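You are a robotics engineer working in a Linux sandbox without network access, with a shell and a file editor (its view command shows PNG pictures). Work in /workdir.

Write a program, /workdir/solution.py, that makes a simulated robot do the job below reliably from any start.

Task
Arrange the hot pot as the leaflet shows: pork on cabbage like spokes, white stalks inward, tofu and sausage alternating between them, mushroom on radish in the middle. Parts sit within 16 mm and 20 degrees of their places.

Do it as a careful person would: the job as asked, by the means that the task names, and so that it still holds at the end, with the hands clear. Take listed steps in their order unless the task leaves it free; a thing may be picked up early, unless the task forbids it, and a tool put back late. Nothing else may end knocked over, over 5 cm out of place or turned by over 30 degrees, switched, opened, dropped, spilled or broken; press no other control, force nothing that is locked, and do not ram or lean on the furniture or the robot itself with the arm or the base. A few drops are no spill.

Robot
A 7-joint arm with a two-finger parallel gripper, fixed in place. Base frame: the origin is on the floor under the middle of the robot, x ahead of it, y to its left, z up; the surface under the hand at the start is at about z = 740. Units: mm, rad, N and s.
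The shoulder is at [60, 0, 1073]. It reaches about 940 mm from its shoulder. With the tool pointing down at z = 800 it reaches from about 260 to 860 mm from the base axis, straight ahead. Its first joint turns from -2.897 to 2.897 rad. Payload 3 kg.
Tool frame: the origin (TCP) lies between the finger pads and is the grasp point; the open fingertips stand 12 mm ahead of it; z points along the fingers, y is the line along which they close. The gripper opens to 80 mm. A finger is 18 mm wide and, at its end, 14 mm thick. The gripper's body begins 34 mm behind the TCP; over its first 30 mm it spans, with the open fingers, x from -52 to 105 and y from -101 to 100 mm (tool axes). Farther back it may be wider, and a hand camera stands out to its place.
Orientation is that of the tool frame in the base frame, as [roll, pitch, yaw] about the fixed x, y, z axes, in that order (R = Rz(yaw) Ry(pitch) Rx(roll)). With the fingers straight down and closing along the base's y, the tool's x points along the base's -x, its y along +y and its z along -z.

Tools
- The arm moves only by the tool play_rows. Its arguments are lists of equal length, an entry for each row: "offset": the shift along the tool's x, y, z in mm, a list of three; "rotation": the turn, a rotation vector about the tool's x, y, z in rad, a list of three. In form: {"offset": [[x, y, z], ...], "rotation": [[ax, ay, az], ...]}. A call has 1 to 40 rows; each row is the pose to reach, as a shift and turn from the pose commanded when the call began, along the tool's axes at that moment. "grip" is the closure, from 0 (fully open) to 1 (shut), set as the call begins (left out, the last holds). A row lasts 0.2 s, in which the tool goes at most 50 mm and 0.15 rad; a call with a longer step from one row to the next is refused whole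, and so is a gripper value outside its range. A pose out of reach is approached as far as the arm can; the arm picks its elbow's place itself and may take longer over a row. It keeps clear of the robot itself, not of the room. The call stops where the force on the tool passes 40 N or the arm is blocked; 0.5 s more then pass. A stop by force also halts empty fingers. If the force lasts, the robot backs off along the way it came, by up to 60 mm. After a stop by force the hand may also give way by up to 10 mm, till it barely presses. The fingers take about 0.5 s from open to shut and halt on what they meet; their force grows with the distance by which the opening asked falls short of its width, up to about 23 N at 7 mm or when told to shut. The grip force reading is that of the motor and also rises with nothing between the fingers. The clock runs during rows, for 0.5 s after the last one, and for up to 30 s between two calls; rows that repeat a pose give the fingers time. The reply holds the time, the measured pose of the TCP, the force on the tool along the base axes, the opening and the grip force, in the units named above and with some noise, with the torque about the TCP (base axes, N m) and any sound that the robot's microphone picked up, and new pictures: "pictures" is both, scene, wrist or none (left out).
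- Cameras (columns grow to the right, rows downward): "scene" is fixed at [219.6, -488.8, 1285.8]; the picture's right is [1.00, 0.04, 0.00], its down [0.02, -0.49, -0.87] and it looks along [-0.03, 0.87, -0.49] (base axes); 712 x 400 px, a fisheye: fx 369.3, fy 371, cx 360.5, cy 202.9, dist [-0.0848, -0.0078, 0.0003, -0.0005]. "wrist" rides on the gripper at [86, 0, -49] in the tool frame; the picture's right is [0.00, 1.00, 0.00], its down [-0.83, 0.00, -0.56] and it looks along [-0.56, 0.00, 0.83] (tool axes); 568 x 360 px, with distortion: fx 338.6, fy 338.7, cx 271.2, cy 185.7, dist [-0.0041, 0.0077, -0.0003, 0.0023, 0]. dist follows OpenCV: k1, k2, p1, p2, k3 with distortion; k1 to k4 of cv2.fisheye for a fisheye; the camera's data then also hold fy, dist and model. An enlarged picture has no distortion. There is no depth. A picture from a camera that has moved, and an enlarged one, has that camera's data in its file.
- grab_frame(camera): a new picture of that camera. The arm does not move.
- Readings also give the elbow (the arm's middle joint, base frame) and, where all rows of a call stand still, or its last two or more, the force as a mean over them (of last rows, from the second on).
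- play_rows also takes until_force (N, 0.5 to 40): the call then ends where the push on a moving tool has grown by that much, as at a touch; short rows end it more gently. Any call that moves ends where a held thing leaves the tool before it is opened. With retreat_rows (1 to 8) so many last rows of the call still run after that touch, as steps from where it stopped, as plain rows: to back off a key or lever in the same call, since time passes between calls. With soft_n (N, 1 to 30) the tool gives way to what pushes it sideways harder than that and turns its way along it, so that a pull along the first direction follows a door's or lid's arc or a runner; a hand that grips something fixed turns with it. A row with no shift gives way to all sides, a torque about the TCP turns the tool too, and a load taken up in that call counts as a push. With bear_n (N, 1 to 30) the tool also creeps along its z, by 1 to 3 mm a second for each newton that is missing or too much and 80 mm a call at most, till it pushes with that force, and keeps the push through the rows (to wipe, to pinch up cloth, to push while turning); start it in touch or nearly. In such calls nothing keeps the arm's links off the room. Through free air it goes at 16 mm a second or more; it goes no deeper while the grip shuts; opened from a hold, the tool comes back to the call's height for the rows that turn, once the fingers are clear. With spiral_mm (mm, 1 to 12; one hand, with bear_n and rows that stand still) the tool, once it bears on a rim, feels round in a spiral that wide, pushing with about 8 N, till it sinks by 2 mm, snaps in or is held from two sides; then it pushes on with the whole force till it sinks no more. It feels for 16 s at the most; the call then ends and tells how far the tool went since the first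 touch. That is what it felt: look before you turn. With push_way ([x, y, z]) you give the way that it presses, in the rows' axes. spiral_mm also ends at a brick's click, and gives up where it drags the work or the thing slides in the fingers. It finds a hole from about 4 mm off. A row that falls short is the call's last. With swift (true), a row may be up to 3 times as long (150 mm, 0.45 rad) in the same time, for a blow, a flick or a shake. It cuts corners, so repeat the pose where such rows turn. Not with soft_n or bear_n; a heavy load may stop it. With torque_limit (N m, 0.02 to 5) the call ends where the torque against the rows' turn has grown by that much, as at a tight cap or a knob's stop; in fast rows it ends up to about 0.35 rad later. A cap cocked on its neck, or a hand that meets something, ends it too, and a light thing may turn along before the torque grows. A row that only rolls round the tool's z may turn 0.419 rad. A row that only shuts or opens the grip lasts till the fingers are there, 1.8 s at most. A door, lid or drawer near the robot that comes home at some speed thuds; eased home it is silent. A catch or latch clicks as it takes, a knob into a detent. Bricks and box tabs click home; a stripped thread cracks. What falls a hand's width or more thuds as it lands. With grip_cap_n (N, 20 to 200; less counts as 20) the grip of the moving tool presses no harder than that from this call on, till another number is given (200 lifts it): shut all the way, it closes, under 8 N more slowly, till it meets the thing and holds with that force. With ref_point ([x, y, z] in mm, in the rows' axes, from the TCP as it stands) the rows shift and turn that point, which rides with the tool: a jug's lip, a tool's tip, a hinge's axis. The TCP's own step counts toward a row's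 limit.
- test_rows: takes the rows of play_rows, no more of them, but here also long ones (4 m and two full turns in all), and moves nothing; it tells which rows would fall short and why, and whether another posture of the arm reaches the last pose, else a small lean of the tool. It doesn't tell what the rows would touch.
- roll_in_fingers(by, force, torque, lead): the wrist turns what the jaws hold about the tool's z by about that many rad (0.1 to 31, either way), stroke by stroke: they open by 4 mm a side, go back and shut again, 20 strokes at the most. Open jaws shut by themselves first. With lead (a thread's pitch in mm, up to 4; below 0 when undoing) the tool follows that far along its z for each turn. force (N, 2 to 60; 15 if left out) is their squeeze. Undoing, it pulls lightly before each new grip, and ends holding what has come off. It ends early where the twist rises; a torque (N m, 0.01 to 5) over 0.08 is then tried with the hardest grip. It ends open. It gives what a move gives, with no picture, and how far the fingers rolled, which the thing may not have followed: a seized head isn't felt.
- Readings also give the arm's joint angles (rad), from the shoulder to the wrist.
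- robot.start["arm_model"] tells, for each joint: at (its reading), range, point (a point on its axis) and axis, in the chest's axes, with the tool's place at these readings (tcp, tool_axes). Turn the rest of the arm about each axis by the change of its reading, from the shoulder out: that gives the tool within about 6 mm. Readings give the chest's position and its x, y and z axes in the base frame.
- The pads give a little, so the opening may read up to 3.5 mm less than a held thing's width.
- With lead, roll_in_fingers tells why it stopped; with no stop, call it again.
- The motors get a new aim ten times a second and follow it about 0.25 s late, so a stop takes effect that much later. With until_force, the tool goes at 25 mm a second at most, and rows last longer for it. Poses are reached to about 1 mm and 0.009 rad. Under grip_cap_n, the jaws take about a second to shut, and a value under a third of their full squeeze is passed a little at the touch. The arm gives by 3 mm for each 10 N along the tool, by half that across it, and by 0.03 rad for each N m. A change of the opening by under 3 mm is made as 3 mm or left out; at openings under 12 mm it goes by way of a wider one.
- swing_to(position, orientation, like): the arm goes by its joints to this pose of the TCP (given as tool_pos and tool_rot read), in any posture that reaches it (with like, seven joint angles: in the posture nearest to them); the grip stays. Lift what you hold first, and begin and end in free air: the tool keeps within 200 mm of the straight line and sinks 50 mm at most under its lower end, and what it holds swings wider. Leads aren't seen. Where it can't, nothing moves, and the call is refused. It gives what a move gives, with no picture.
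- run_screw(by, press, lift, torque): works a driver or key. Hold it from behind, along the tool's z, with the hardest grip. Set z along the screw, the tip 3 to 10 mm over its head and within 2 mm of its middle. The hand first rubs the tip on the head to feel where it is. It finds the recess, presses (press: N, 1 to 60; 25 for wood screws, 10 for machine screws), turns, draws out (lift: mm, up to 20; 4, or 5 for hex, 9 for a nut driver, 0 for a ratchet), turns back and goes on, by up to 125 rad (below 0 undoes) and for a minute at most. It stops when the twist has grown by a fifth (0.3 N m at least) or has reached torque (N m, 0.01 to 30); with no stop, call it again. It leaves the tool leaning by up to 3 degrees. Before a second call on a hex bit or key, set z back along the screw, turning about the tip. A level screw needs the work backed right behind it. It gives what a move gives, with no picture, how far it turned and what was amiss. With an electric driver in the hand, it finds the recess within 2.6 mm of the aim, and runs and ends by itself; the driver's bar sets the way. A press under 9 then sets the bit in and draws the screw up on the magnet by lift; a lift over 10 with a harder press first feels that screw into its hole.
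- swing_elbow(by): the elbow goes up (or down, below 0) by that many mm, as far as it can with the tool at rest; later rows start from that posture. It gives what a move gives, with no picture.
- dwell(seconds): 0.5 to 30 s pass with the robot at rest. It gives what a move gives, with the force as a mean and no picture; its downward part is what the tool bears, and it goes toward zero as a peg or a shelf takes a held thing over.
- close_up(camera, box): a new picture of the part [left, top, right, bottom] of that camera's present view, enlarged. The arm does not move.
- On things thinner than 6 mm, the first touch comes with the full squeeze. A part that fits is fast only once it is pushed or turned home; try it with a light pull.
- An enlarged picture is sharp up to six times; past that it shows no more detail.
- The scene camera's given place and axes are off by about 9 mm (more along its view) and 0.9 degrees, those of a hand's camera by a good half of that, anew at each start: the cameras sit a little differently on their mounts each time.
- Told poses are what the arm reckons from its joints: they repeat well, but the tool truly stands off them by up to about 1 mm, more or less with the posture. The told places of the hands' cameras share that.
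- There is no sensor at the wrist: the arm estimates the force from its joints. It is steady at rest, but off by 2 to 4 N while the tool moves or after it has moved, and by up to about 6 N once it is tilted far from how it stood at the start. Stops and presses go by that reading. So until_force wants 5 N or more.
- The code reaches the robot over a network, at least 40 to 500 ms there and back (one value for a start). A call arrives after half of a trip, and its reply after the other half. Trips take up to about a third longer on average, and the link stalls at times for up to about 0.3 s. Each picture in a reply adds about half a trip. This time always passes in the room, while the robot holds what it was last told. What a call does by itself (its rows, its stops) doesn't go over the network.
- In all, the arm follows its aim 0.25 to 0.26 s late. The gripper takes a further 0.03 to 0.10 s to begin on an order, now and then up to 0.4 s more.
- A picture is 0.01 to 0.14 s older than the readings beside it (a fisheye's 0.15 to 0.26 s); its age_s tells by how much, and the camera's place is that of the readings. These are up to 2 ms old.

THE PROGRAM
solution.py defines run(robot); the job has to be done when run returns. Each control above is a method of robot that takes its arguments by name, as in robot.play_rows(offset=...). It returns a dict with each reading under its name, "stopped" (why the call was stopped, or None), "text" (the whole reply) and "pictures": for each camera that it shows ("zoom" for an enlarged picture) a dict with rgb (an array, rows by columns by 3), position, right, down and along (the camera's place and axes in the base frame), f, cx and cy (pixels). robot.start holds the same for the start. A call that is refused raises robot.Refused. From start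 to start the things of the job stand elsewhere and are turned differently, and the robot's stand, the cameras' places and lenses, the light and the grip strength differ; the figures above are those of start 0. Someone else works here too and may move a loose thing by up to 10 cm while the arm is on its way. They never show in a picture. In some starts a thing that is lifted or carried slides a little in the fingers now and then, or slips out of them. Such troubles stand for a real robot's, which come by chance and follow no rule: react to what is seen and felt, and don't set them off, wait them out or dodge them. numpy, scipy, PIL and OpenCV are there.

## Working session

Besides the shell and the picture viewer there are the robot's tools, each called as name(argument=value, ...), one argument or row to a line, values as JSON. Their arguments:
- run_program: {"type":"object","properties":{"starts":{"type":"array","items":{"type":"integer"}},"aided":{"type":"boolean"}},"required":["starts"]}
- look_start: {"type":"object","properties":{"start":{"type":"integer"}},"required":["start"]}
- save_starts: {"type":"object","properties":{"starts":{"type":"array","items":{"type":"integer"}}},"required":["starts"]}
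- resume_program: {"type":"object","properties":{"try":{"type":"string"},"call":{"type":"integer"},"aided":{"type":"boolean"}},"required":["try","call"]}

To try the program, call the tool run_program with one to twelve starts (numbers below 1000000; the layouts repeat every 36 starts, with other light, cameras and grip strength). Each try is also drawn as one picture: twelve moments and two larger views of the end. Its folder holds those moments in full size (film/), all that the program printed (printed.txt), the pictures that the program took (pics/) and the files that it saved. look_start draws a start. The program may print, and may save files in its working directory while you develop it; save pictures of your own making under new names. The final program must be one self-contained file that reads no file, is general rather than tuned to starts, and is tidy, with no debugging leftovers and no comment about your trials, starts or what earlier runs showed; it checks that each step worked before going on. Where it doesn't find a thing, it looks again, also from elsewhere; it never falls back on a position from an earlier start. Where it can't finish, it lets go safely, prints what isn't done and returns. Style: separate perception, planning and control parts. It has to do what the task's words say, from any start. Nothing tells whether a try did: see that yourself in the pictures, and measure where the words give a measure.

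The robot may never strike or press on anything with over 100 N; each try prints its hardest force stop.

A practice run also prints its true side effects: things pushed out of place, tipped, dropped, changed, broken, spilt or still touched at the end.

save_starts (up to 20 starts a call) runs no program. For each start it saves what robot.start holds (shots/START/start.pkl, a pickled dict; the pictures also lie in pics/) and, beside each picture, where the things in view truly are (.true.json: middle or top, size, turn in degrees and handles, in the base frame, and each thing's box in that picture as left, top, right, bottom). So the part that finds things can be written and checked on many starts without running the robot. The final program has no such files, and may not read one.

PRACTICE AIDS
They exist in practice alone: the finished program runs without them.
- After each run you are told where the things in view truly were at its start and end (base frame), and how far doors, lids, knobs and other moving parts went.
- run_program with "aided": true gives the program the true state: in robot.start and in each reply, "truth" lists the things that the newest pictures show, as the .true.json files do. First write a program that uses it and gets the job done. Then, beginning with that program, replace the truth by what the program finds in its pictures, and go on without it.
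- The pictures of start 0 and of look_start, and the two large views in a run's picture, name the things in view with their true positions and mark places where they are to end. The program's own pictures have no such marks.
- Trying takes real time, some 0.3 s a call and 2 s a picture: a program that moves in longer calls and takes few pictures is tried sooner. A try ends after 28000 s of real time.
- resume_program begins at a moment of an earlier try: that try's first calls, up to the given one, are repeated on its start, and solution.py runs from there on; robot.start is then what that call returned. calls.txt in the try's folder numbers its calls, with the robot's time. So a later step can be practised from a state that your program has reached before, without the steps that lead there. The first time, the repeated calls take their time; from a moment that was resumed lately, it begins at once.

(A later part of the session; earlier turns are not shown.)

View /workdir/dev/m.png

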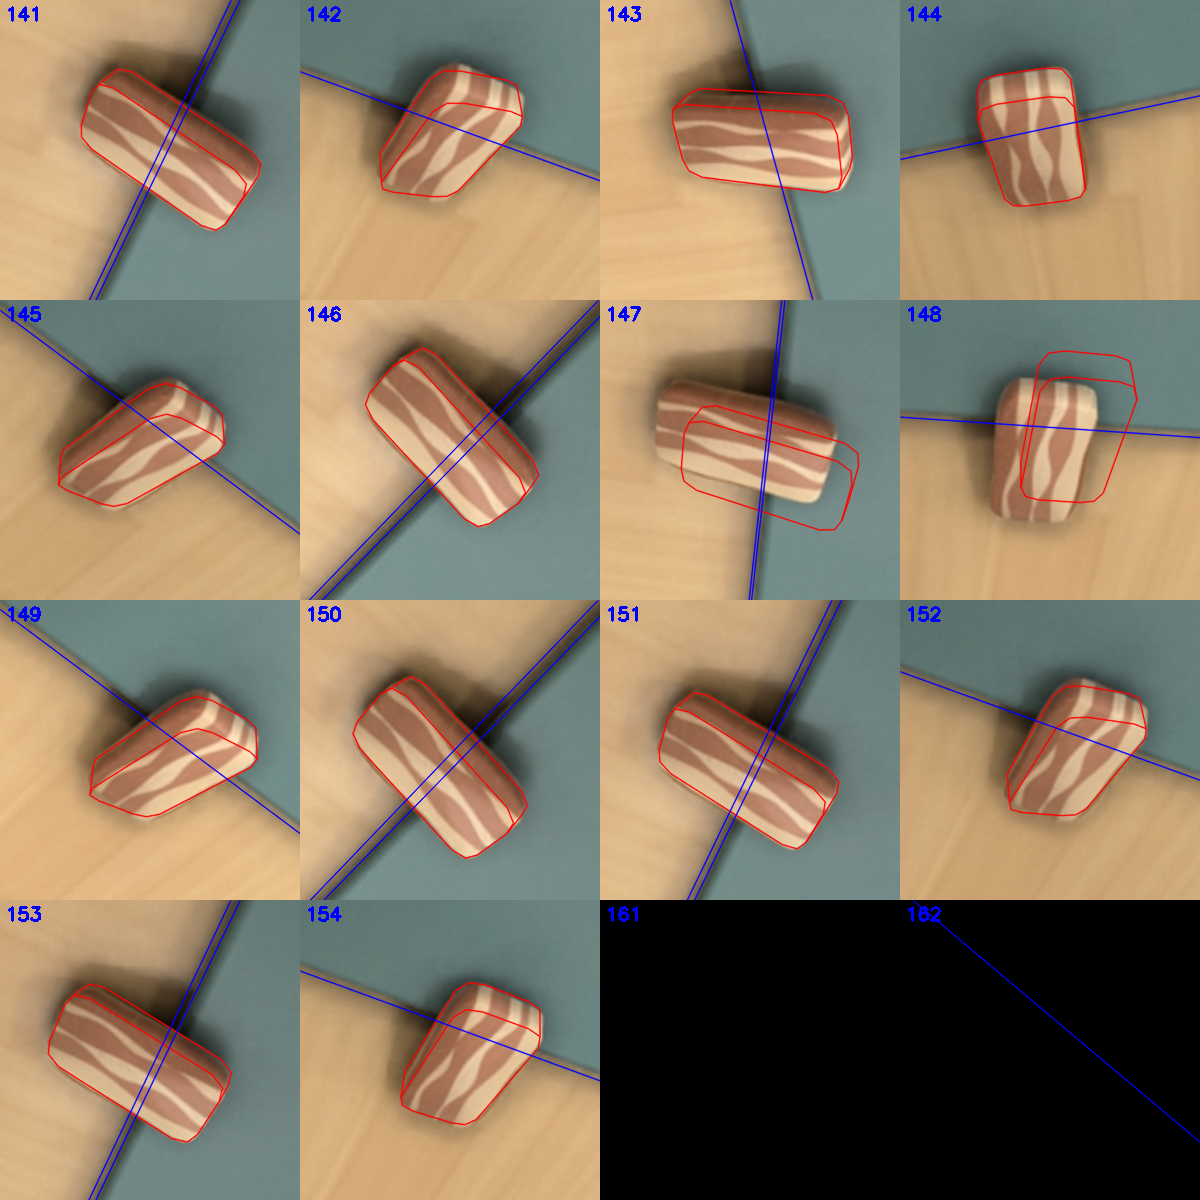

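```bash
cd /workdir; ls; wc -l src/*; cat dev/build.sh
```

```text
dev
pics
runs
shots
solution.py
src
start0
   247 src/a_head.py
   218 src/b_view.py
   325 src/c_scene.py
   275 src/d_find.py
   433 src/e_plan.py
   132 src/f_control.py
   389 src/g_job.py
  2019 total
#!/bin/bash
cd /workdir; cat src/*.py > solution.py; [ "$1" = final ] || cat dev/wrap.py >> solution.py; python3 -c "import ast;ast.parse(open('solution.py').read())"; python3 -m pyflakes solution.py 2>/dev/null | head; wc -l solution.py
```

```bash
cd /workdir; cat src/g_job.py
```

```text
# ======================================================================================================
# The job
# ======================================================================================================

MOST_STEPS = 300
MOST_TRIES = 20
MOST_SEARCHES = 10
MOST_SURVEYS = 8
HIGH_Z = 1080.0
TROUBLES = (Setback, ValueError, IndexError, cv2.error)  # the last three come of pictures that show too little


class Cook:
    """Fills the leaflet's places in its order. Every step starts from what was last seen, so mishaps are mended."""

    def __init__(self, robot):
        self.arm = Arm(robot)
        self.scene = self.finder = self.planner = None
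        self.needs_survey, self.needs_check = True, True
        self.surveys = self.searches = 0
        self.tries = Counter()

    # -------------------------------------------------------------------------------------------- looking

    def view_from_above(self, point, distance, yaw, slant):
        """A view from so high up that nothing on the counter is in the way."""
        self.arm.follow([viewpoint(np.asarray(point, float), distance, yaw, slant)], 80, slack=60)
        return self.arm.view()

    def find_pot(self):
        """The pot's middle and four views of it from all round."""
        ahead = azimuth(self.arm.pose[:3, 3])
        for bearing in ahead + np.array([0, -0.5, -1.0, 0.5, -1.5, 1.0]):
            point = SHOULDER * (1, 1, 0) + (500 * np.cos(bearing), 500 * np.sin(bearing), 765)
            centre = spot_pot(self.view_from_above(point, 480, bearing, 0.49))
            if centre is not None:
                centre = spot_pot(self.view_from_above((*centre, 770), 430, azimuth(centre), 0.18))
            if centre is not None:
                return centre, [self.view_from_above((*centre, 770), 435, azimuth(centre) + yaw, slant)
                                for yaw, slant in ((-1.3, 0.52), (0, 0.18), (1.5, 0.52), (3.1, 0.26))]
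        raise Setback("the pot is not to be seen")

    def survey(self):
        """Finds the pot, the camera's true place on the hand, the furniture and the food."""
        self.surveys += 1
        if self.scene:
            self.stand_back()
        self.arm.follow([raised(self.arm.pose, HIGH_Z + 40)], 80)
        centre, pot_views = self.find_pot()
        counter = self.scene.counter if self.scene else pot_pose(pot_views, Palette(pot_views), centre)
        others = [self.view_from_above(apply(counter, [(x, y, 15)])[0], 430, heading(counter) + np.pi / 2, slant)
                  for x, y, slant in ((350, -90, 0.26), (350, 100, 0.52), (0, 200, 0.52),
                                      (-350, 100, 0.52), (-350, -90, 0.26))]
        calibration = calibrate(pot_views, others, centre)
        if calibration is None:
            raise Setback("the views of the pot do not agree")
        self.arm.mount, centre = calibration
        views = pot_views + others
        for view in views:
            view.correct(self.arm.mount)
            view.mask_fingers()
        palette = Palette(views)
        for view in views:
            palette.classify(view)
        pot = pot_pose(pot_views, palette, centre)
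        self.scene = self.scene or Scene(pot, find_borders(views, pot))
        self.scene.move_pot(pot)
        self.finder, self.planner = Finder(self.scene, palette), Planner(self.scene)
        self.finder.find_furniture(views)
        self.finder.discover(views, self.scene.counter[:3, 3], (640, 400))
        self.needs_survey = False

    def route(self, start, goal, points, pieces, before=(), after=(), loaded=False):
        """A clear route that the arm can follow, with what comes before and after it, or None."""
        routes = itertools.islice(self.planner.routes(start, goal, points, pieces, loaded), 2 + loaded)
        return next((route for route in routes if self.arm.can_follow([*before, *route, *after])), None)

    def stand_back(self):
        """Takes the hand high above the pot, and the elbow up."""
        self.arm.rise()
        middle = self.scene.pot[:3, 3]
        goal = pose_of([*middle[:2], HIGH_Z], spin(azimuth(middle) + WRIST_MIDDLE) @ DOWN)
        route = self.route(self.arm.pose, goal, hand_points(80), self.scene.pieces)
        self.arm.follow(route or [raised(self.arm.pose, HIGH_Z), goal], 80, slack=60)
        if self.arm.elbow_sags:
            self.arm.lift_elbow()

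    def watch_pot(self, view):
        """Breaks off the step if the pot is no longer where it was."""
        if self.surveys < MOST_SURVEYS and self.finder.pot_has_moved(view):
            self.needs_survey = True
            raise Setback("the pot has moved")

    def watch_pieces(self, view, around, pieces):
        """Breaks off the step if a piece near a point is no longer where it was."""
        for piece in pieces:
            if apart(piece.centre, around) < 90 and piece.alarms < 2 and self.finder.has_moved(piece, view):
                piece.alarms += 1
                self.scene.doubt(piece)
                raise Setback(f"a piece of {piece.kind.name} has moved")

    def look(self, point, distance, reach, wanted=None):
        """Looks at a point from two sides and takes in what is around it."""
        views = []
        for _ in range(2):
            hands = self.planner.viewpoints(point, distance, self.arm.pose, views, wanted)[:24]
            routes = (self.route(self.arm.pose, hand, hand_points(80), self.scene.pieces) for hand in hands)
            route = next((route for route in routes if route), None)
            if route is None:
                self.stand_back()
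                raise Setback("there is no place to look from")
            self.arm.follow(route, 80)
            views.append(self.arm.view())
            self.watch_pot(views[-1])
        self.finder.update(views, point, reach, wanted)
        return views

    def inspect(self, piece):
        return self.look(piece.centre, 220, 80, piece)

    def search(self):
        """Looks for missing pieces where one was last seen, and then all over the counter."""
        self.searches += 1
        start = self.scene.pot[:3, 3] if self.scene.lost_at is None else self.scene.lost_at
        start = np.array([*start[:2], TABLE_Z + 15])
        points = apply(self.scene.counter, list(itertools.product((-450, -240, 0, 240, 450), (-100, 100), [15])))
        for point in [start, *sorted(points, key=lambda point: apart(point, start))]:
            if self.scene.incomplete:
                self.look(point, 330, 170)
        self.scene.lost_at = None
        self.needs_survey = self.scene.incomplete or self.searches % 3 == 0

    # ------------------------------------------------------------------------------------------- carrying

    def choose(self, piece, goal):
        """The best move that the arm can make all through, with the route to its beginning, or None."""
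        self.planner.shunned = [(pose, 8) for pose in piece.failed_at]
        others, start = self.scene.besides(piece), self.arm.pose
        for move in itertools.islice(self.planner.moves(piece, goal), 25):
            if not self.planner.finish(piece.kind, move, goal, others):
                continue
            route = self.route(start, move.hover, hand_points(80), self.scene.pieces, after=[move.pick, move.hover])
            if route is None:
                self.planner.shun(move.pick)
            elif self.route(move.hover, raised(move.put, CARRY_Z), move.loaded(piece.kind), others,
                            route, [move.put], loaded=True):
                return move, route
            else:
                self.planner.shun(move.put)
        return None

    def check_load(self, piece, move):
        """Makes sure that a piece is in the fingers and notes how it lies there. Returns the view without it."""
        view = self.arm.view()
        grasp = self.finder.in_hand(piece.kind, view, move.grasp)
        if grasp is None and not self.arm.squeezes:
            self.let_go(piece, move)
            raise Setback(f"the {piece.kind.name} has slipped out")
        if grasp is not None:
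            move.grasp = grasp
        view.mask(apply(view.tool @ np.linalg.inv(move.grasp), piece.kind.solid.corners), 10)
        return view

    def take(self, piece, move):
        """Comes down around a piece and closes the fingers until they feel it."""
        self.arm.descend(move.pick, move.way_out, slack=4)
        for grip in move.grips:
            self.arm.set_fingers(grip, grip_cap_n=piece.kind.cap)
            if self.arm.squeezes:
                return
            self.arm.set_fingers(move.release)
        self.scene.doubt(piece)
        raise Setback(f"the fingers closed on no {piece.kind.name}")

    def bring(self, piece, move, goal):
        """Lifts a piece that is held and brings it down to its goal."""
        others, planned = self.scene.besides(piece), move.grasp
        check = functools.partial(self.check_load, piece, move)
        self.arm.rise(check)
        if not self.arm.squeezes:
            check()
        route = self.route(self.arm.pose, raised(move.put, CARRY_Z), move.loaded(piece.kind), others,
                           after=[move.put], loaded=True)
        if route is None:
            raise Setback(f"there is no way on with the {piece.kind.name}")
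        self.arm.follow(route, check=check)
        view = check()
        self.watch_pot(view)
        self.watch_pieces(view, move.put[:3, 3], others)
        if move.grasp is not planned:
            if not (self.planner.finish(piece.kind, move, goal, others)
                    and self.arm.can_follow([raised(move.put, CARRY_Z), move.put])):
                raise Setback(f"the {piece.kind.name} has slid too far in the fingers")
            self.arm.follow([raised(move.put, CARRY_Z)], check=check)
        self.arm.descend(move.put, UP, slack=7, check=check)

    def bring_back(self, piece, move):
        """Brings a piece that is held back down to where it lay."""
        check = functools.partial(self.check_load, piece, move)
        self.arm.rise(check)
        move.pick = shifted(piece.pose @ move.grasp, UP)
        routes = self.planner.routes(self.arm.pose, move.hover, move.loaded(piece.kind), self.scene.besides(piece),
                                     loaded=True)
        self.arm.follow(next(routes, [move.hover]), check=check)
        self.arm.descend(move.pick, move.way_out, slack=np.inf, check=check)

    def let_go(self, piece, move):
        if self.arm.asked < move.release:
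            self.arm.set_fingers(move.release)
            piece.pose = self.scene.lowered(piece, self.arm.pose @ np.linalg.inv(move.grasp))
            self.scene.doubt(piece)

    def carry(self, piece, goal, views):
        """Takes a piece to a goal, after a last look from just above it. Tells whether there was a way to try."""
        choice = self.choose(piece, goal)
        if choice is None:
            return False
        move, route = choice
        self.arm.follow(route, move.opening)
        view = self.arm.view()
        self.watch_pieces(view, piece.centre, self.scene.pieces)
        shift = self.finder.refine(piece, [*views, view])
        move.pick = shifted(move.pick, shift * (np.linalg.norm(shift) < 4))
        self.needs_check = True
        try:
            self.take(piece, move)
            self.bring(piece, move, goal)
            piece.setbacks, piece.times_stuck, piece.failed_at = 0, 0, ()
        except TROUBLES:
            holding = self.arm.asked < move.release
            piece.setbacks += 1
            piece.failed_at += (move.put if holding else move.pick,)
            if holding:
                self.bring_back(piece, move)
            raise
        finally:
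            self.let_go(piece, move)
            self.arm.rise()
        return True

    def set_aside(self, piece, views):
        """Lays a piece upright on a free spot or, if it is on its side and that can't be done, as it lies."""
        ways = (True, False) if piece.tilt > 1 and not piece.on_edge else (True,)
        done = any(self.carry(piece, self.planner.goal_aside(piece, upright), views) for upright in ways)
        piece.times_aside += done
        return done

    def draw(self, piece, shift):
        """Draws a piece along with the fingertips on its top. Tells whether there was a way to try."""
        for hand in itertools.islice(self.planner.presses(piece, shift), 3):
            route = self.route(self.arm.pose, raised(hand, CARRY_Z), hand_points(80), self.scene.pieces,
                               after=[hand, shifted(hand, shift)])
            if route:
                piece.times_drawn += 1
                self.needs_check = True
                self.scene.doubt(piece)
                try:
                    self.arm.follow(route, 0)
                    piece.pose = shifted(piece.pose, self.arm.drag(hand, shift))
                finally:
                    self.arm.rise()
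                return True
        return False

    # ------------------------------------------------------------------------------------------- deciding

    def occupant(self, place):
        """The piece that sits rightly at a place, or None. What has been hard to mend may use more of the margin."""
        if place is None or place.base and not self.occupant(place.base):
            return None
        limits = (11, 0.2) if self.tries[place] < 4 else (14.5, 0.31)
        pose = place.pose(self.scene.pot)
        return next((piece for piece in self.scene.pieces
                     if piece.kind is place.kind and np.less(misplacement(piece, pose), limits).all()), None)

    def spare(self, kind):
        settled = [self.occupant(place) for place in PLACES]
        return [piece for piece in self.scene.pieces if piece.kind is kind and piece not in settled]

    def next_place(self):
        """The first place in the leaflet's order that is still empty and can be worked at, or None."""
        return next((place for place in PLACES if not self.occupant(place) and self.tries[place] < MOST_TRIES
                     and self.spare(place.kind) and (not place.base or self.occupant(place.base))), None)

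    def intruder(self, place, piece):
        """The other piece that most likely leaves the fingers no room at a place, or None."""
        homes = {self.occupant(home): home.pose(self.scene.pot) for home in PLACES}
        misses = {other: misplacement(other, homes[other])[0] if other in homes else np.inf
                  for other in self.scene.besides(piece) if apart(other.centre, place.pose(self.scene.pot)[:3, 3]) < 75}
        return max((other for other in misses if misses[other] > 6), key=misses.get, default=None)

    def stuck(self):
        """A piece that is being worked free in the pot, or None. What was taken out for its sake has to wait."""
        return next((piece for piece in self.scene.pieces if 0 < piece.times_stuck < MOST_TRIES
                     and self.scene.in_pot(piece) and piece in self.spare(piece.kind)), None)

    def take_away(self, piece):
        """Sets a piece aside after a close look. Tells whether it is gone or there was a way to try."""
        views = self.inspect(piece)
        return piece not in self.scene.pieces or self.set_aside(piece, views)

    def loosen(self, piece):
        """Helps a piece that can't be taken: draws it along, takes a neighbour away, or else draws a neighbour."""
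        piece.setbacks += 1
        piece.times_stuck += 1
        remedies = self.planner.remedies(piece)
        own = [shift for mover, shift in remedies if mover is piece and piece.times_stuck % 3]
        near = [other for other in sorted(self.scene.besides(piece), key=piece.gap_to)
                if piece.gap_to(other) < 45 and not self.scene.lying_on(other)]
        if not (any(self.draw(piece, shift) for shift in own[:10]) or any(map(self.take_away, near))
                or any(self.draw(*remedy) for remedy in remedies[:20])):
            piece.times_stuck += 3

    def clear_away(self, piece):
        """Works at getting a piece out of the way, beginning with what lies on it."""
        piece = (self.scene.lying_on(piece) + [piece])[0]
        if not self.take_away(piece):
            self.loosen(piece)

    def fill(self, place):
        """Does the next thing that helps to fill a place."""
        self.tries[place] += 1
        pose, base = place.pose(self.scene.pot), self.occupant(place.base)
        piece = min(self.spare(place.kind), key=lambda piece: (
            apart(piece.centre, pose[:3, 3]) + 300 * (piece.setbacks + piece.tilt) - 500 * self.scene.in_pot(piece)))
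        in_the_way = self.scene.lying_on(piece) + [
            other for other in self.scene.besides(piece) if other is not base
            and place.kind.solid.distance(pose, apply(other.pose, other.kind.solid.middles) - 4 * UP).min() < 2]
        if in_the_way:
            return self.clear_away(in_the_way[0])
        views = self.inspect(piece)
        if piece not in self.scene.pieces or self.occupant(place):
            return
        if self.carry(piece, self.planner.goal_at(place, base), views):
            return
        intruder = self.intruder(place, piece)
        if not piece.setbacks:
            piece.setbacks += 1
            self.stand_back()
        elif intruder and piece.times_aside > (piece.tilt > 1):
            piece.times_aside = 0
            self.clear_away(intruder)
        elif not self.set_aside(piece, views):
            self.loosen(piece)

    def step(self):
        """Does what is due next. Tells whether there was anything."""
        if self.needs_survey and self.surveys < MOST_SURVEYS:
            self.survey()
        elif self.scene is None:
            return False
        elif self.arm.elbow_sags:
            self.stand_back()
        elif self.scene.doubted:
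            piece = self.scene.doubted.pop()
            if piece in self.scene.pieces:
                self.inspect(piece)
        elif (self.scene.incomplete and self.searches < MOST_SEARCHES
              and (self.scene.lost_at is not None or not self.next_place())):
            self.search()
        elif self.stuck():
            self.clear_away(self.stuck())
        elif self.next_place():
            self.fill(self.next_place())
        elif self.needs_check:
            self.look(self.scene.pot[:3, 3] + 25 * UP, 340, 140)
            self.needs_check = False
        else:
            return False
        return True


def run(robot):
    cook = Cook(robot)
    for _ in range(MOST_STEPS):
        try:
            if not cook.step():
                break
        except TROUBLES as trouble:
            print(f"Trying again: {trouble}.")
    if cook.scene is None:
        print("Not done: nothing was arranged, because the pot was not found.")
        return
    with contextlib.suppress(*TROUBLES):
        cook.stand_back()
    undone = [str(place) for place in PLACES if not cook.occupant(place)]
    print("Not done: " + ", ".join(undone) + "." if undone else "The hot pot is arranged.")
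```

```bash
cd /workdir; cat src/e_plan.py
```

```text
# ======================================================================================================
# Planning
# ======================================================================================================

DOWN = np.diag([-1.0, 1.0, -1.0])
CARRY_Z = 835.0
LEAST_CLEARANCE = 1.2
RELEASE_MARGIN = 2.5


def azimuth(points):
    return np.arctan2(points[..., 1] - SHOULDER[1], points[..., 0] - SHOULDER[0])


def lean_of(hands):
    """The turn that takes a hand from pointing straight down to where it points."""
    back = -hands[..., :3, 2]
    return unit(np.cross(UP, back)) * angle_between(UP, back)[..., None]


def twist_of(hands):
    """About how far the last joint stands from the middle of its range."""
    level = turn(-lean_of(hands)) @ hands[..., :3, :3] @ DOWN
    return wrapped(heading(level) - azimuth(hands[..., :3, 3]) - WRIST_MIDDLE)


def strain(hands):
    """What these poses cost the arm: stretching, folding, twisting and leaning."""
    axis = hands[..., :3, 2]
    flange = hands[..., :3, 3] - WRIST_BACK * axis - SHOULDER
    outward = unit(np.cross(axis, np.cross(flange * (1, 1, 0), axis)))
    reach = np.linalg.norm(flange - WRIST_OFFSET * outward, axis=-1)
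    twist, lean = abs(twist_of(hands)), angle_between(axis, -UP)
    cost = (np.maximum(reach - 675, 0) / 14) ** 2 + (np.maximum(250 - reach, 0) / 16) ** 2
    cost = cost + (np.maximum(twist - 2.1, 0) / 0.16) ** 2 + (lean / 0.4) ** 2
    return cost + 1e3 * ((reach > 715) | (twist > 2.7) | (lean > 1.0))


def discomfort(clearance):
    return (np.maximum(8 - clearance, 0) / 2) ** 2


def trail(waypoints, step, angle):
    """Poses along straight lines through the waypoints. The hand turns the way that its last joint can."""
    poses = []
    for ends in map(np.array, zip(waypoints, waypoints[1:])):
        yaws = twist_of(ends) + azimuth(ends[:, :3, 3]) + WRIST_MIDDLE
        first, last = np.column_stack([ends[:, :3, 3], yaws, lean_of(ends)])
        change = abs(last - first)
        count = max(np.linalg.norm(change[:3]) / step, (change[3] + np.linalg.norm(change[4:])) / angle)
        values = np.linspace(first, last, int(count) + 2)[1:]
        poses.append(pose_of(values[:, :3], turn(values[:, 4:]) @ spin(values[:, 3]) @ DOWN))
    return np.concatenate(poses)


def by_way_of(start, spots, goal):
    """Waypoints from a start to a goal that pass over some spots, with the hand turning evenly on the way."""
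    direct = trail([start, goal], 10, 0.05)
    corners = np.array([start[:2, 3], *spots, goal[:2, 3]])
    lengths = np.cumsum(apart(corners[:-1], corners[1:]))
    hands = [direct[int(length / (lengths[-1] + 1) * len(direct))] for length in lengths[:-1]]
    return [start, *[pose_of([*spot, hand[2, 3]], spin(azimuth(spot) - azimuth(hand[:3, 3])) @ hand[:3, :3])
                     for spot, hand in zip(spots, hands)], goal]


def viewpoint(point, distance, yaw, slant):
    """The pose of the hand whose camera looks at a point, so far off the vertical."""
    rotation = spin(yaw) @ turn([0, CAMERA_SLANT - slant, 0]) @ DOWN
    sight = np.array([-np.sin(CAMERA_SLANT), 0, np.cos(CAMERA_SLANT)])
    return pose_of(point - rotation @ (CAMERA_PLACE + distance * sight), rotation)


def handy_headings(kind, spot):
    """The headings of a long piece at which the last joint lets the hand take it either way round."""
    middle = azimuth(spot) + WRIST_MIDDLE + (0 if kind.grips[0] else np.pi / 2)
    return middle + np.add.outer((0, np.pi), (0, -0.25, 0.25, -0.5, 0.5)).ravel()


def hand_points(gap):
    finger = FINGER + (0, gap / 2, 0)
    return np.vstack([finger, finger * (1, -1, 1), HAND])


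def misplacement(piece, pose):
    """By how many mm and by what angle a piece is off a pose."""
    symmetry = piece.kind.symmetry
    yaw = abs(wrapped(heading(piece.pose) - heading(pose), 2 * np.pi / symmetry)) if symmetry else 0
    return np.linalg.norm(piece.centre - pose[:3, 3]), np.hypot(yaw, piece.tilt)


@dataclass
class Goal:
    """The poses that a piece may be laid down in, and by how many mm and what tilt it may miss them."""
    poses: np.ndarray
    play: float
    tilt: float
    lie: np.ndarray  # the turn that takes the piece from upright to the way it is to lie


@dataclass
class Move:
    """How a piece is taken and laid down. The grasp is the hand's pose in the piece's frame."""
    grasp: np.ndarray
    grips: np.ndarray
    opening: float
    release: float
    pick: np.ndarray
    way_out: np.ndarray
    put: np.ndarray = None

    @property
    def hover(self):
        return raised(self.pick, CARRY_Z, self.way_out)

    def loaded(self, kind):
        """Points on the hand and on the piece that it holds."""
        return np.vstack([hand_points(self.release), apply(np.linalg.inv(self.grasp), kind.solid.middles[::2])])


class Grasps:
    """All the ways to take a piece that are worth a thought, as arrays, with what each costs in itself.

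    A grasp costs more the less of the pads it uses, and the more it is off the middle, rolled or leaning.
    Grasps that differ only by the piece's symmetry are of one family."""

    def __init__(self, piece, lie):
        kind, solid, rotation = piece.kind, Solid(piece.kind.solid.corners @ lie.T), piece.pose[:3, :3] @ lie.T
        symmetry = kind.symmetry if lie[2, 2] > 0.5 else 1
        count = 4 if symmetry else 24 if piece.setbacks else 12
        yaws = np.arange(count) * 2 * np.pi / count + (0 if symmetry else np.arctan2(*rotation[2, 1::-1]))
        axes = {yaw: abs(spin(yaw)[:, 1] @ lie).argmax() for yaw in yaws}
        yaws = [yaw for yaw in yaws if kind.grips[axes[yaw]] and (axes[yaw] != kind.frail or piece.times_stuck > 3)]
        rolls, heights = (0, -8, 8, -16, 16), (0.5, 3, 5, 7.5, 10.5)
        if solid.size[2] < 14:
            rolls, heights = (*rolls, -12, 12), (-1, 0.5, 1.75, 3, 5)
        grid = np.array(list(itertools.product(
            yaws, np.radians(np.arange(-90, 91, 15)), np.radians(rolls),
            (0, -0.5, 0.5, -1, 1) if kind.symmetry == 1 else (0, -1, 1), heights)))
        yaw, lean, roll, along, height = grid.T
        self.axis = np.array([axes[angle] for angle in yaw])
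        self.width = kind.solid.size[self.axis] + 1.5
        crosswise = (kind.symmetry == 1) & (self.axis == 1)
        along = along * np.where(crosswise, 18, 4)
        height = height - solid.size[2] / 2 + 9.5 * np.cos(lean) + 8 * abs(np.sin(lean))
        frames = pose_of(rotation=spin(yaw))
        leaning = turn(np.outer(roll, (1, 0, 0))) @ turn(np.outer(lean, (0, 1, 0))) @ DOWN
        hands = pose_of(np.column_stack([along, 0 * along, height]), leaning) @ pose_of((0, 0, -2.5))
        self.hands = pose_of(rotation=lie.T) @ frames @ hands
        across = frames[:, :3, 1] @ rotation.T
        self.way = unit(UP - across * across[:, 2:])
        cover = np.ones(len(grid))
        for side in np.multiply.outer((-0.5, 0.5), self.width):
            pad = apply(hands, PAD) + (hands[:, :3, 1] * side[:, None])[:, None]
            pad[..., 1] = 0.8 * side[:, None]
            cover = np.minimum(cover, (solid.distance(np.eye(4), apply(frames, pad)) < 0).mean(axis=1))
        self.cost = (0.5 / (cover + 0.01) ** 2 + (along / 10) ** 2 + (roll / 0.11) ** 2 + (lean / 0.6) ** 2
                     + 30 * (self.axis == kind.frail)
                     + 1e3 * ((cover < 0.2) | (self.way[:, 2] < 0.6)))
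        alike = len(grid) // (symmetry or len(yaws))
        self.family = np.arange(len(grid)) % alike
        self.upright = (lean == 0) & (roll == 0) & (grid[:, 4] == 5)

    def plain(self):
        """The grasps from straight above the piece, each with its width."""
        chosen = self.upright & (self.cost < 1e3)
        return list(zip(self.hands[chosen], self.width[chosen]))


class Planner:
    """Chooses viewpoints, routes, grasps and the way to lay a piece down, so that the hand stays clear."""

    def __init__(self, scene):
        self.scene = scene
        self.rng = np.random.default_rng(0)
        self.shunned = []

    def shun(self, pose, penalty=1e3):
        self.shunned.append((pose, penalty))

    def strain(self, hands):
        """The strain, with a penalty for poses like those that have failed or that the arm has refused."""
        cost = strain(hands)
        for pose, penalty in self.shunned:
            alike = np.sum(hands[..., :3, :3] * pose[:3, :3], axis=(-1, -2)) > 1 + 2 * np.cos(0.2)
            cost = cost + penalty * (alike & (apart(hands[..., :3, 3], pose[:3, 3]) < 30))
        return cost

    def clearance(self, hands, points, pieces, horizon=10):
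        """For each pose of the hand, how near these points of it come to anything."""
        return self.scene.distance(apply(hands, points), pieces, horizon=horizon).min(axis=-1)

    def room(self, hands, points, pieces):
        """The clearance to the sides: being just above what a piece lies on is no lack of room."""
        return self.clearance(shifted(hands, 4 * UP), points, pieces)

    def hazard(self, points):
        """How bad it would be if a piece came down under each point."""
        cramped = (np.maximum(abs(apart(points, SHOULDER) - 500) - 130, 0) / 70) ** 2
        beyond_rim = apart(points, self.scene.pot[:3, 3]) - POT_RADIUS
        at_rim = ramp(abs(beyond_rim), 55, 30)
        at_handle = ramp(np.minimum(*[apart(points, handle) for handle in self.scene.handles()]), 90, 50)
        at_leaflet = ramp(LEAFLET.distance(self.scene.leaflet, points * (1, 1, 0) + TABLE_Z * UP), 70, 30)
        at_edge = ramp(self.scene.inside_counter(points), 110, 30)
        return 1 + (beyond_rim < 0) + 4 * at_rim * (1 + cramped) + 10 * at_handle + 4 * at_leaflet + 25 * at_edge ** 2

    def safest_detour(self, start, goal):
        """The spots to carry a piece by, so that it passes over nothing that it could not be got back from."""
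        middle = self.scene.pot[:2, 3]
        gates = [[middle + way * (POT_RADIUS + 55), middle + way * (POT_RADIUS - 55)] for way in circle(1, 36)]
        detours = [[], [middle], *gates, *[gate[::-1] for gate in gates]]

        def cost(detour):
            corners = np.array([start[:2, 3], *detour, goal[:2, 3]])
            steps = np.linspace(corners[:-1], corners[1:], 30)
            return self.hazard(np.dstack([steps, 0 * steps[..., 0]])).mean(axis=0) @ apart(corners[:-1], corners[1:])

        return min(detours, key=cost)

    def routes(self, start, goal, points, pieces, loaded=False):
        """Clear routes between two poses, the lowest first."""
        enough = self.clearance(np.array([start, goal]), points, pieces, 15).min() - 1
        detours = ([self.safest_detour(start, goal)] if loaded else []) + [[], [self.scene.pot[:2, 3]]]
        for z, detour in itertools.product((0, 890, 980, 1080), detours):
            route = [raised(pose, z) for pose in by_way_of(start, detour, goal)][z == 0:] + [goal] * (z > 0)
            if self.clearance(trail([start, *route], 12, 0.1), points, pieces, 15).min() >= enough:
                yield route

    def viewpoints(self, point, distance, start, earlier, subject=None):
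        """Poses from which to look at a point, best first: unhindered, near at hand and unlike the earlier views."""
        options = np.array(list(itertools.product((1, 1.25, 1.5), np.arange(20) * np.pi / 10, (0.3, 0.55, 0.8, 1.0))))
        hands = np.array([viewpoint(point, distance * far, yaw, slant) for far, yaw, slant in options])
        sights = unit(apply(hands, CAMERA_PLACE[None])[:, 0] - point)
        ring = point + np.column_stack([circle(18, 8), np.zeros(8)])
        if subject is not None:
            ring = apply(subject.pose, subject.kind.solid.top[::6])
        rays = ring[:, None] + np.multiply.outer(sights, np.arange(12, 90, 4.0)).transpose(0, 2, 1)[:, None]
        hidden = (self.scene.distance(rays, self.scene.besides(subject), horizon=4).min(axis=2) < 3).mean(axis=1)
        cost = (strain(hands) + 12 * hidden + 6 * (options[:, 0] - 1) + ((options[:, 2] - 0.5) / 0.25) ** 2
                + 0.8 * abs(twist_of(hands) - twist_of(start)) + 0.3 * twist_of(hands) ** 2
                + 1e3 * (self.clearance(hands, hand_points(80), self.scene.pieces, 30) < 22))
        for view in earlier:
            cost += (np.maximum(0.75 - angle_between(sights, view.eye - point), 0) / 0.14) ** 2
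        return [hands[k] for k in np.argsort(cost) if cost[k] < 1e3]

    def goal_at(self, place, base):
        """The goal of a place, drawn part of the way toward where the piece under it lies."""
        pose, count = place.pose(self.scene.pot), place.kind.symmetry or 12
        if base:
            top = base.centre + UP * base.kind.solid.depth(base.pose)
            pose = shifted(pose, (top - pose[:3, 3] + UP * place.kind.solid.size[2] / 2) * (0.4, 0.4, 1))
        return Goal(pose @ pose_of(rotation=spin(np.arange(count) * 2 * np.pi / count)), 7.5, 0.2, np.eye(3))

    def awkwardness(self, piece, spots, others):
        """How hard it would be to take a piece from these spots, for want of room or of reach."""
        from_pot = apart(spots, self.scene.pot[:3, 3])
        walls = [np.maximum(POT_FLOOR_RADIUS - from_pot, from_pot - POT_RADIUS - 10), self.scene.inside_counter(spots),
                 LEAFLET.distance(self.scene.leaflet, spots) - 50,
                 *[apart(spots, handle) - 50 for handle in self.scene.handles()]]
        rooms = walls + [apart(spots, other.centre) - other.kind.solid.radius for other in others]
        lack = np.maximum(45 + piece.kind.solid.radius - np.array(rooms), 0) / 10
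        return (lack ** 4).sum(axis=0) ** 0.5 + ((apart(spots, SHOULDER) - 530) / 130) ** 4

    def goal_aside(self, piece, upright=True):
        """A free, level spot within easy reach where the piece shows well."""
        others = self.scene.besides(piece)
        spots = plan_grid(self.scene.counter, (-480, 481), (-160, 161), 0, 16).reshape(-1, 3)
        spots = np.vstack([spots + UP * z for z in (TABLE_Z, TABLE_Z + BOARD.size[2])])
        rings = layers(*[(circle(share * (piece.kind.solid.radius + 12), 12), 0) for share in (0.1, 0.55, 1)])
        level = (self.scene.distance(spots[:, None] + rings - UP, horizon=4) < 0).all(axis=1)
        level &= (self.scene.distance(spots[:, None] + rings + 3 * UP, others, horizon=4) > 2).all(axis=1)
        surface = np.full(len(spots), "wood", object)
        for board, colour in zip(self.scene.boards, BOARD_COLOURS):
            surface[BOARD.distance(board, spots) < 1] = colour
        by_pot = ramp(apart(spots, self.scene.pot[:3, 3]), 360, 260) + (surface == "wood")
        cost = (self.awkwardness(piece, spots, others) + by_pot * (1.5 + 8 * (piece.tilt > 1))
                + 7 * (surface == piece.kind.blends)
                + apart(spots, piece.centre) / 200 + 20 * (apart(spots, piece.centre) < 40) + 1e3 * ~level)
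        lie = np.eye(3) if upright else piece.lie
        spot = spots[cost.argmin()] + UP * piece.kind.solid.depth(lie)
        choosy = piece.kind.symmetry == 1 and not self.scene.in_pot(piece)
        yaws = handy_headings(piece.kind, spot) if choosy else np.arange(12) * np.pi / 6
        return Goal(pose_of(spot, spin(yaws) @ lie), 10, 0.5 if upright else 0.1, lie)

    def laid(self, solid, aims, changes):
        """The poses of a piece held just above its aims, changed by (x, y, yaw, tilt, tilt)."""
        rotations = turn(changes[:, [3, 4, 2]] * (1, 1, 0)) @ spin(changes[:, 2]) @ aims[..., :3, :3]
        lift = 1 + solid.depth(rotations) - solid.depth(aims)
        return pose_of(aims[..., :3, 3] + np.column_stack([changes[:, :2], lift]), rotations)

    def put_cost(self, kind, grasp, release, goal, aims, changes, others):
        """What it costs to lay a piece down at changed aims: in strain, in accuracy and in room."""
        poses = self.laid(kind.solid, aims, changes)
        hands, points = poses @ grasp, hand_points(release)
        shift, tilt = np.linalg.norm(changes[:, :2], axis=1), np.linalg.norm(changes[:, 3:], axis=1)
        cost = self.strain(hands) + strain(raised(hands, CARRY_Z)) + 1e3 * ((shift > goal.play) | (tilt > goal.tilt))
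        cost += 3 * (shift / goal.play) ** 2 + 6 * (tilt / goal.tilt) ** 2
        cost += (changes[:, 2] / 0.05) ** 2 * (kind.symmetry > 0)
        sane = cost < 1e3
        if sane.any():
            cost[sane] += discomfort(self.room(hands[sane], points, others))
            cost[sane] += 10 * np.maximum(2.5 - self.clearance(hands[sane], points[::2], others), 0)
            cost[sane] += discomfort(self.room(shifted(poses[sane], 3 * UP), kind.solid.middles, others)) / 2
        return cost

    def rough_put(self, kind, grasp, release, goal, others):
        """The cost, aim and changes of the best among a few ways to lay down a piece that is held like this."""
        lean = lean_of(goal.poses @ grasp)
        inward = unit(self.scene.pot[:2, 3] - goal.poses[:, :2, 3]) * 0.7 * goal.play
        righting = -unit(lean[:, :2]) * np.minimum(np.linalg.norm(lean, axis=1), 0.8 * goal.tilt)[:, None]
        none = np.zeros((len(lean), 1))
        changes = np.vstack([np.hstack([inward * shift, none, righting * right])
                             for shift, right in ((0, 0), (1, 0), (0, 1))])
        aims = np.tile(goal.poses, (3, 1, 1))
        costs = self.put_cost(kind, grasp, release, goal, aims, changes, others)
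        return costs.min(), aims[costs.argmin()], changes[costs.argmin()]

    def fine_put(self, kind, grasp, release, goal, aim, changes, others):
        """The best pose of the hand for laying a piece down at an aim, or None if there is no clear one."""
        population = changes + self.rng.normal(size=(20, 5)) * (2, 2, 0.05, 0.05, 0.05)
        population[0] = changes
        best, score = evolve(lambda x: -self.put_cost(kind, grasp, release, goal, aim, x, others),
                             population, 14, self.rng)
        pose = self.laid(kind.solid, aim, best[None])[0]
        path = trail([raised(pose @ grasp, CARRY_Z), pose @ grasp], 4, 0.1)
        clear = min(self.clearance(path, hand_points(release), others).min(),
                    self.clearance(path @ np.linalg.inv(grasp), kind.solid.middles, others).min() + 1)
        return pose @ grasp if clear >= LEAST_CLEARANCE and score > -1e3 else None

    def picks(self, piece, grasps, chosen, others):
        """For the chosen grasps: what taking the piece costs, and the best opening to come with."""
        hands = piece.pose @ grasps.hands[chosen]
        costs, openings = np.full(len(chosen), np.inf), np.zeros(len(chosen))
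        for width, margin in itertools.product(np.unique(grasps.width[chosen]), (7, 3.5)):
            points = hand_points(width + 2 * margin)
            some = np.nonzero((grasps.width[chosen] == width) & (costs > discomfort(margin)))[0]
            if len(some):
                cost = discomfort(margin) + discomfort(self.room(hands[some], points, others))
                cost[self.clearance(hands[some], points, others + [piece]) < LEAST_CLEARANCE + 0.5] = np.inf
                openings[some[cost < costs[some]]] = width + 2 * margin
                costs[some] = np.minimum(costs[some], cost)
        return costs, openings

    def moves(self, piece, goal):
        """Clear ways to take a piece to a goal, about the best first."""
        kind, others = piece.kind, self.scene.besides(piece)
        grasps = Grasps(piece, goal.lie)
        picks = piece.pose @ grasps.hands
        hovers = raised(picks, CARRY_Z, grasps.way)
        costs = grasps.cost + self.strain(picks) + strain(hovers)
        hopes = costs + np.min([2 * strain(aim @ grasps.hands).clip(max=12) for aim in goal.poses], axis=0)
        order = np.argsort(hopes)[:min((hopes < 1e3).sum(), 4800)]
        for batch in (order[k:k + 800] for k in range(0, len(order), 800)):
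            extras, openings = self.picks(piece, grasps, batch, others)
            puts, options = {}, []
            for k, extra, opening in sorted(zip(batch, extras, openings), key=lambda o: hopes[o[0]] + o[1]):
                family, release = grasps.family[k], grasps.width[k] + 2 * RELEASE_MARGIN
                if np.isfinite(extra) and family not in puts and len(puts) < 60:
                    puts[family] = self.rough_put(kind, grasps.hands[k], release, goal, others)[0]
                if np.isfinite(extra) and puts.get(family, np.inf) < 60:
                    options.append((costs[k] + extra + puts[family], k, opening, release))
            for _, k, opening, release in sorted(options)[:40]:
                path = trail([hovers[k], picks[k]], 4, 0.1)
                clear = min(self.clearance(path, hand_points(opening), others + [piece]).min(),
                            self.clearance(path, hand_points(grasps.width[k]), others).min())
                if clear >= LEAST_CLEARANCE and self.strain(picks[k]) < 1e3:
                    grips = np.array(kind.grips[grasps.axis[k]]) + kind.taper * grasps.hands[k, 0, 3]
                    yield Move(grasps.hands[k], grips, opening, release, picks[k], grasps.way[k])

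    def finish(self, kind, move, goal, others):
        """Works out where the hand lets go in this move. Tells whether there is a clear way."""
        _, aim, changes = self.rough_put(kind, move.grasp, move.release, goal, others)
        put = self.fine_put(kind, move.grasp, move.release, goal, aim, changes, others)
        if put is not None:
            move.put = put
        return put is not None

    def hindrance(self, piece, others, grasps):
        """How much room the best of these grasps lacks for each finger and the hand, and how awkward the spot is."""
        cost = np.zeros(len(grasps))
        for k, (grasp, width) in enumerate(grasps):
            gaps = self.scene.distance(apply(piece.pose @ grasp, hand_points(width + 7)) + 3 * UP, others, horizon=6)
            cost[k] = sum(6 - part.min() for part in np.split(gaps, [len(FINGER), 2 * len(FINGER)]))
        return min(cost, default=0) + 0.2 * self.awkwardness(piece, piece.centre, others)

    def slides(self, piece):
        """The shifts that a piece can be drawn by without running into things or off what it lies on."""
        solid, others = piece.kind.solid, self.scene.besides(piece)
        shifts = layers(*[(circle(length, 12), 0) for length in (15, 30, 50)])
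        swept = apply(piece.pose, solid.middles) + 3 * UP + np.multiply.outer(np.linspace(0, 1, 9), shifts)[:, :, None]
        gaps = self.scene.distance(swept, others, horizon=2).min(axis=2)
        loose = self.scene.unrest(solid, shifted(piece.pose, np.vstack([0 * UP, shifts])), others)[1]
        return shifts[(gaps.min(axis=0) > gaps[0] - 2.5) & (self.scene.inside_counter(piece.centre + shifts) > 45)
                      & ((loose[1:] < loose[0] + 3) | (0.2 < piece.tilt < 1.35))]

    def remedies(self, piece):
        """What to draw by how much, as (piece, shift), so that a piece can be taken. The most helpful comes first."""
        others, grasps = self.scene.besides(piece), [] if piece.on_edge else Grasps(piece, piece.lie).plain()
        near = [other for other in others if apart(other.centre, piece.centre) < other.kind.solid.radius + 60]
        before, options = self.hindrance(piece, near, grasps), []
        for shift in self.slides(piece):
            backward = -shift @ piece.pose[:3, 2] * piece.on_edge
            toppling = backward if piece.times_drawn < 4 else abs(backward)
            after = self.hindrance(self.scene.settled(piece.moved(shift), others), others, grasps)
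            options.append((before - after + toppling + 1, piece, shift))
        for other in near:
            rest = [third for third in near if third is not other]
            if self.hindrance(piece, rest, grasps) < before - 2 and self.scene.lying_on(other) in ([], [piece]):
                options += [(before - self.hindrance(piece, [other.moved(shift), *rest], grasps) - 2, other, shift)
                            for shift in self.slides(other)]
        options = [(gain - 0.03 * np.linalg.norm(shift), mover, shift) for gain, mover, shift in options]
        options.sort(key=lambda option: 2 * option[1].times_drawn - option[0])
        return [(mover, shift) for gain, mover, shift in options if gain > 1]

    def presses(self, piece, shift):
        """Poses in which the shut fingertips bear on a piece's top and can draw it by a shift, best first."""
        solid, others, points = piece.kind.solid, self.scene.besides(piece), hand_points(0)
        spots = apply(piece.pose, np.vstack([np.zeros(3), solid.top[::5] * (0.8, 0.8, 0)])) + UP * (solid.radius + 15)
        tangent = spin(azimuth(piece.centre))[:, 1]
        rotations = [turn(tangent * lean) @ spin(yaw) @ DOWN
                     for lean in (0, -0.25, 0.25, -0.5, 0.5, -0.7) for yaw in np.arange(24) * np.pi / 12]
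        hands = np.array([pose_of(spot - 12 * rotation[:, 2], rotation) for spot in spots for rotation in rotations])
        for _ in range(8):
            hands[:, 2, 3] -= solid.distance(piece.pose, apply(hands, points[points[:, 2] > 7])).min(axis=1)
        clearance = np.minimum(*[self.clearance(ends, points, others) for ends in (hands, shifted(hands, shift))])
        costs = (strain(hands) + (apart(apply(hands, [(0, 0, 12)])[:, 0], piece.centre) / 8) ** 2
                 + discomfort(clearance) + 1e3 * (clearance < LEAST_CLEARANCE))
        for hand in hands[np.argsort(costs)[:min(12, np.sum(costs < 1e3))]]:
            end = shifted(hand, shift)
            path = trail([raised(hand, CARRY_Z), hand, end, raised(end, CARRY_Z)], 4, 0.1)
            if self.clearance(path, points, others).min() >= LEAST_CLEARANCE:
                yield hand
```

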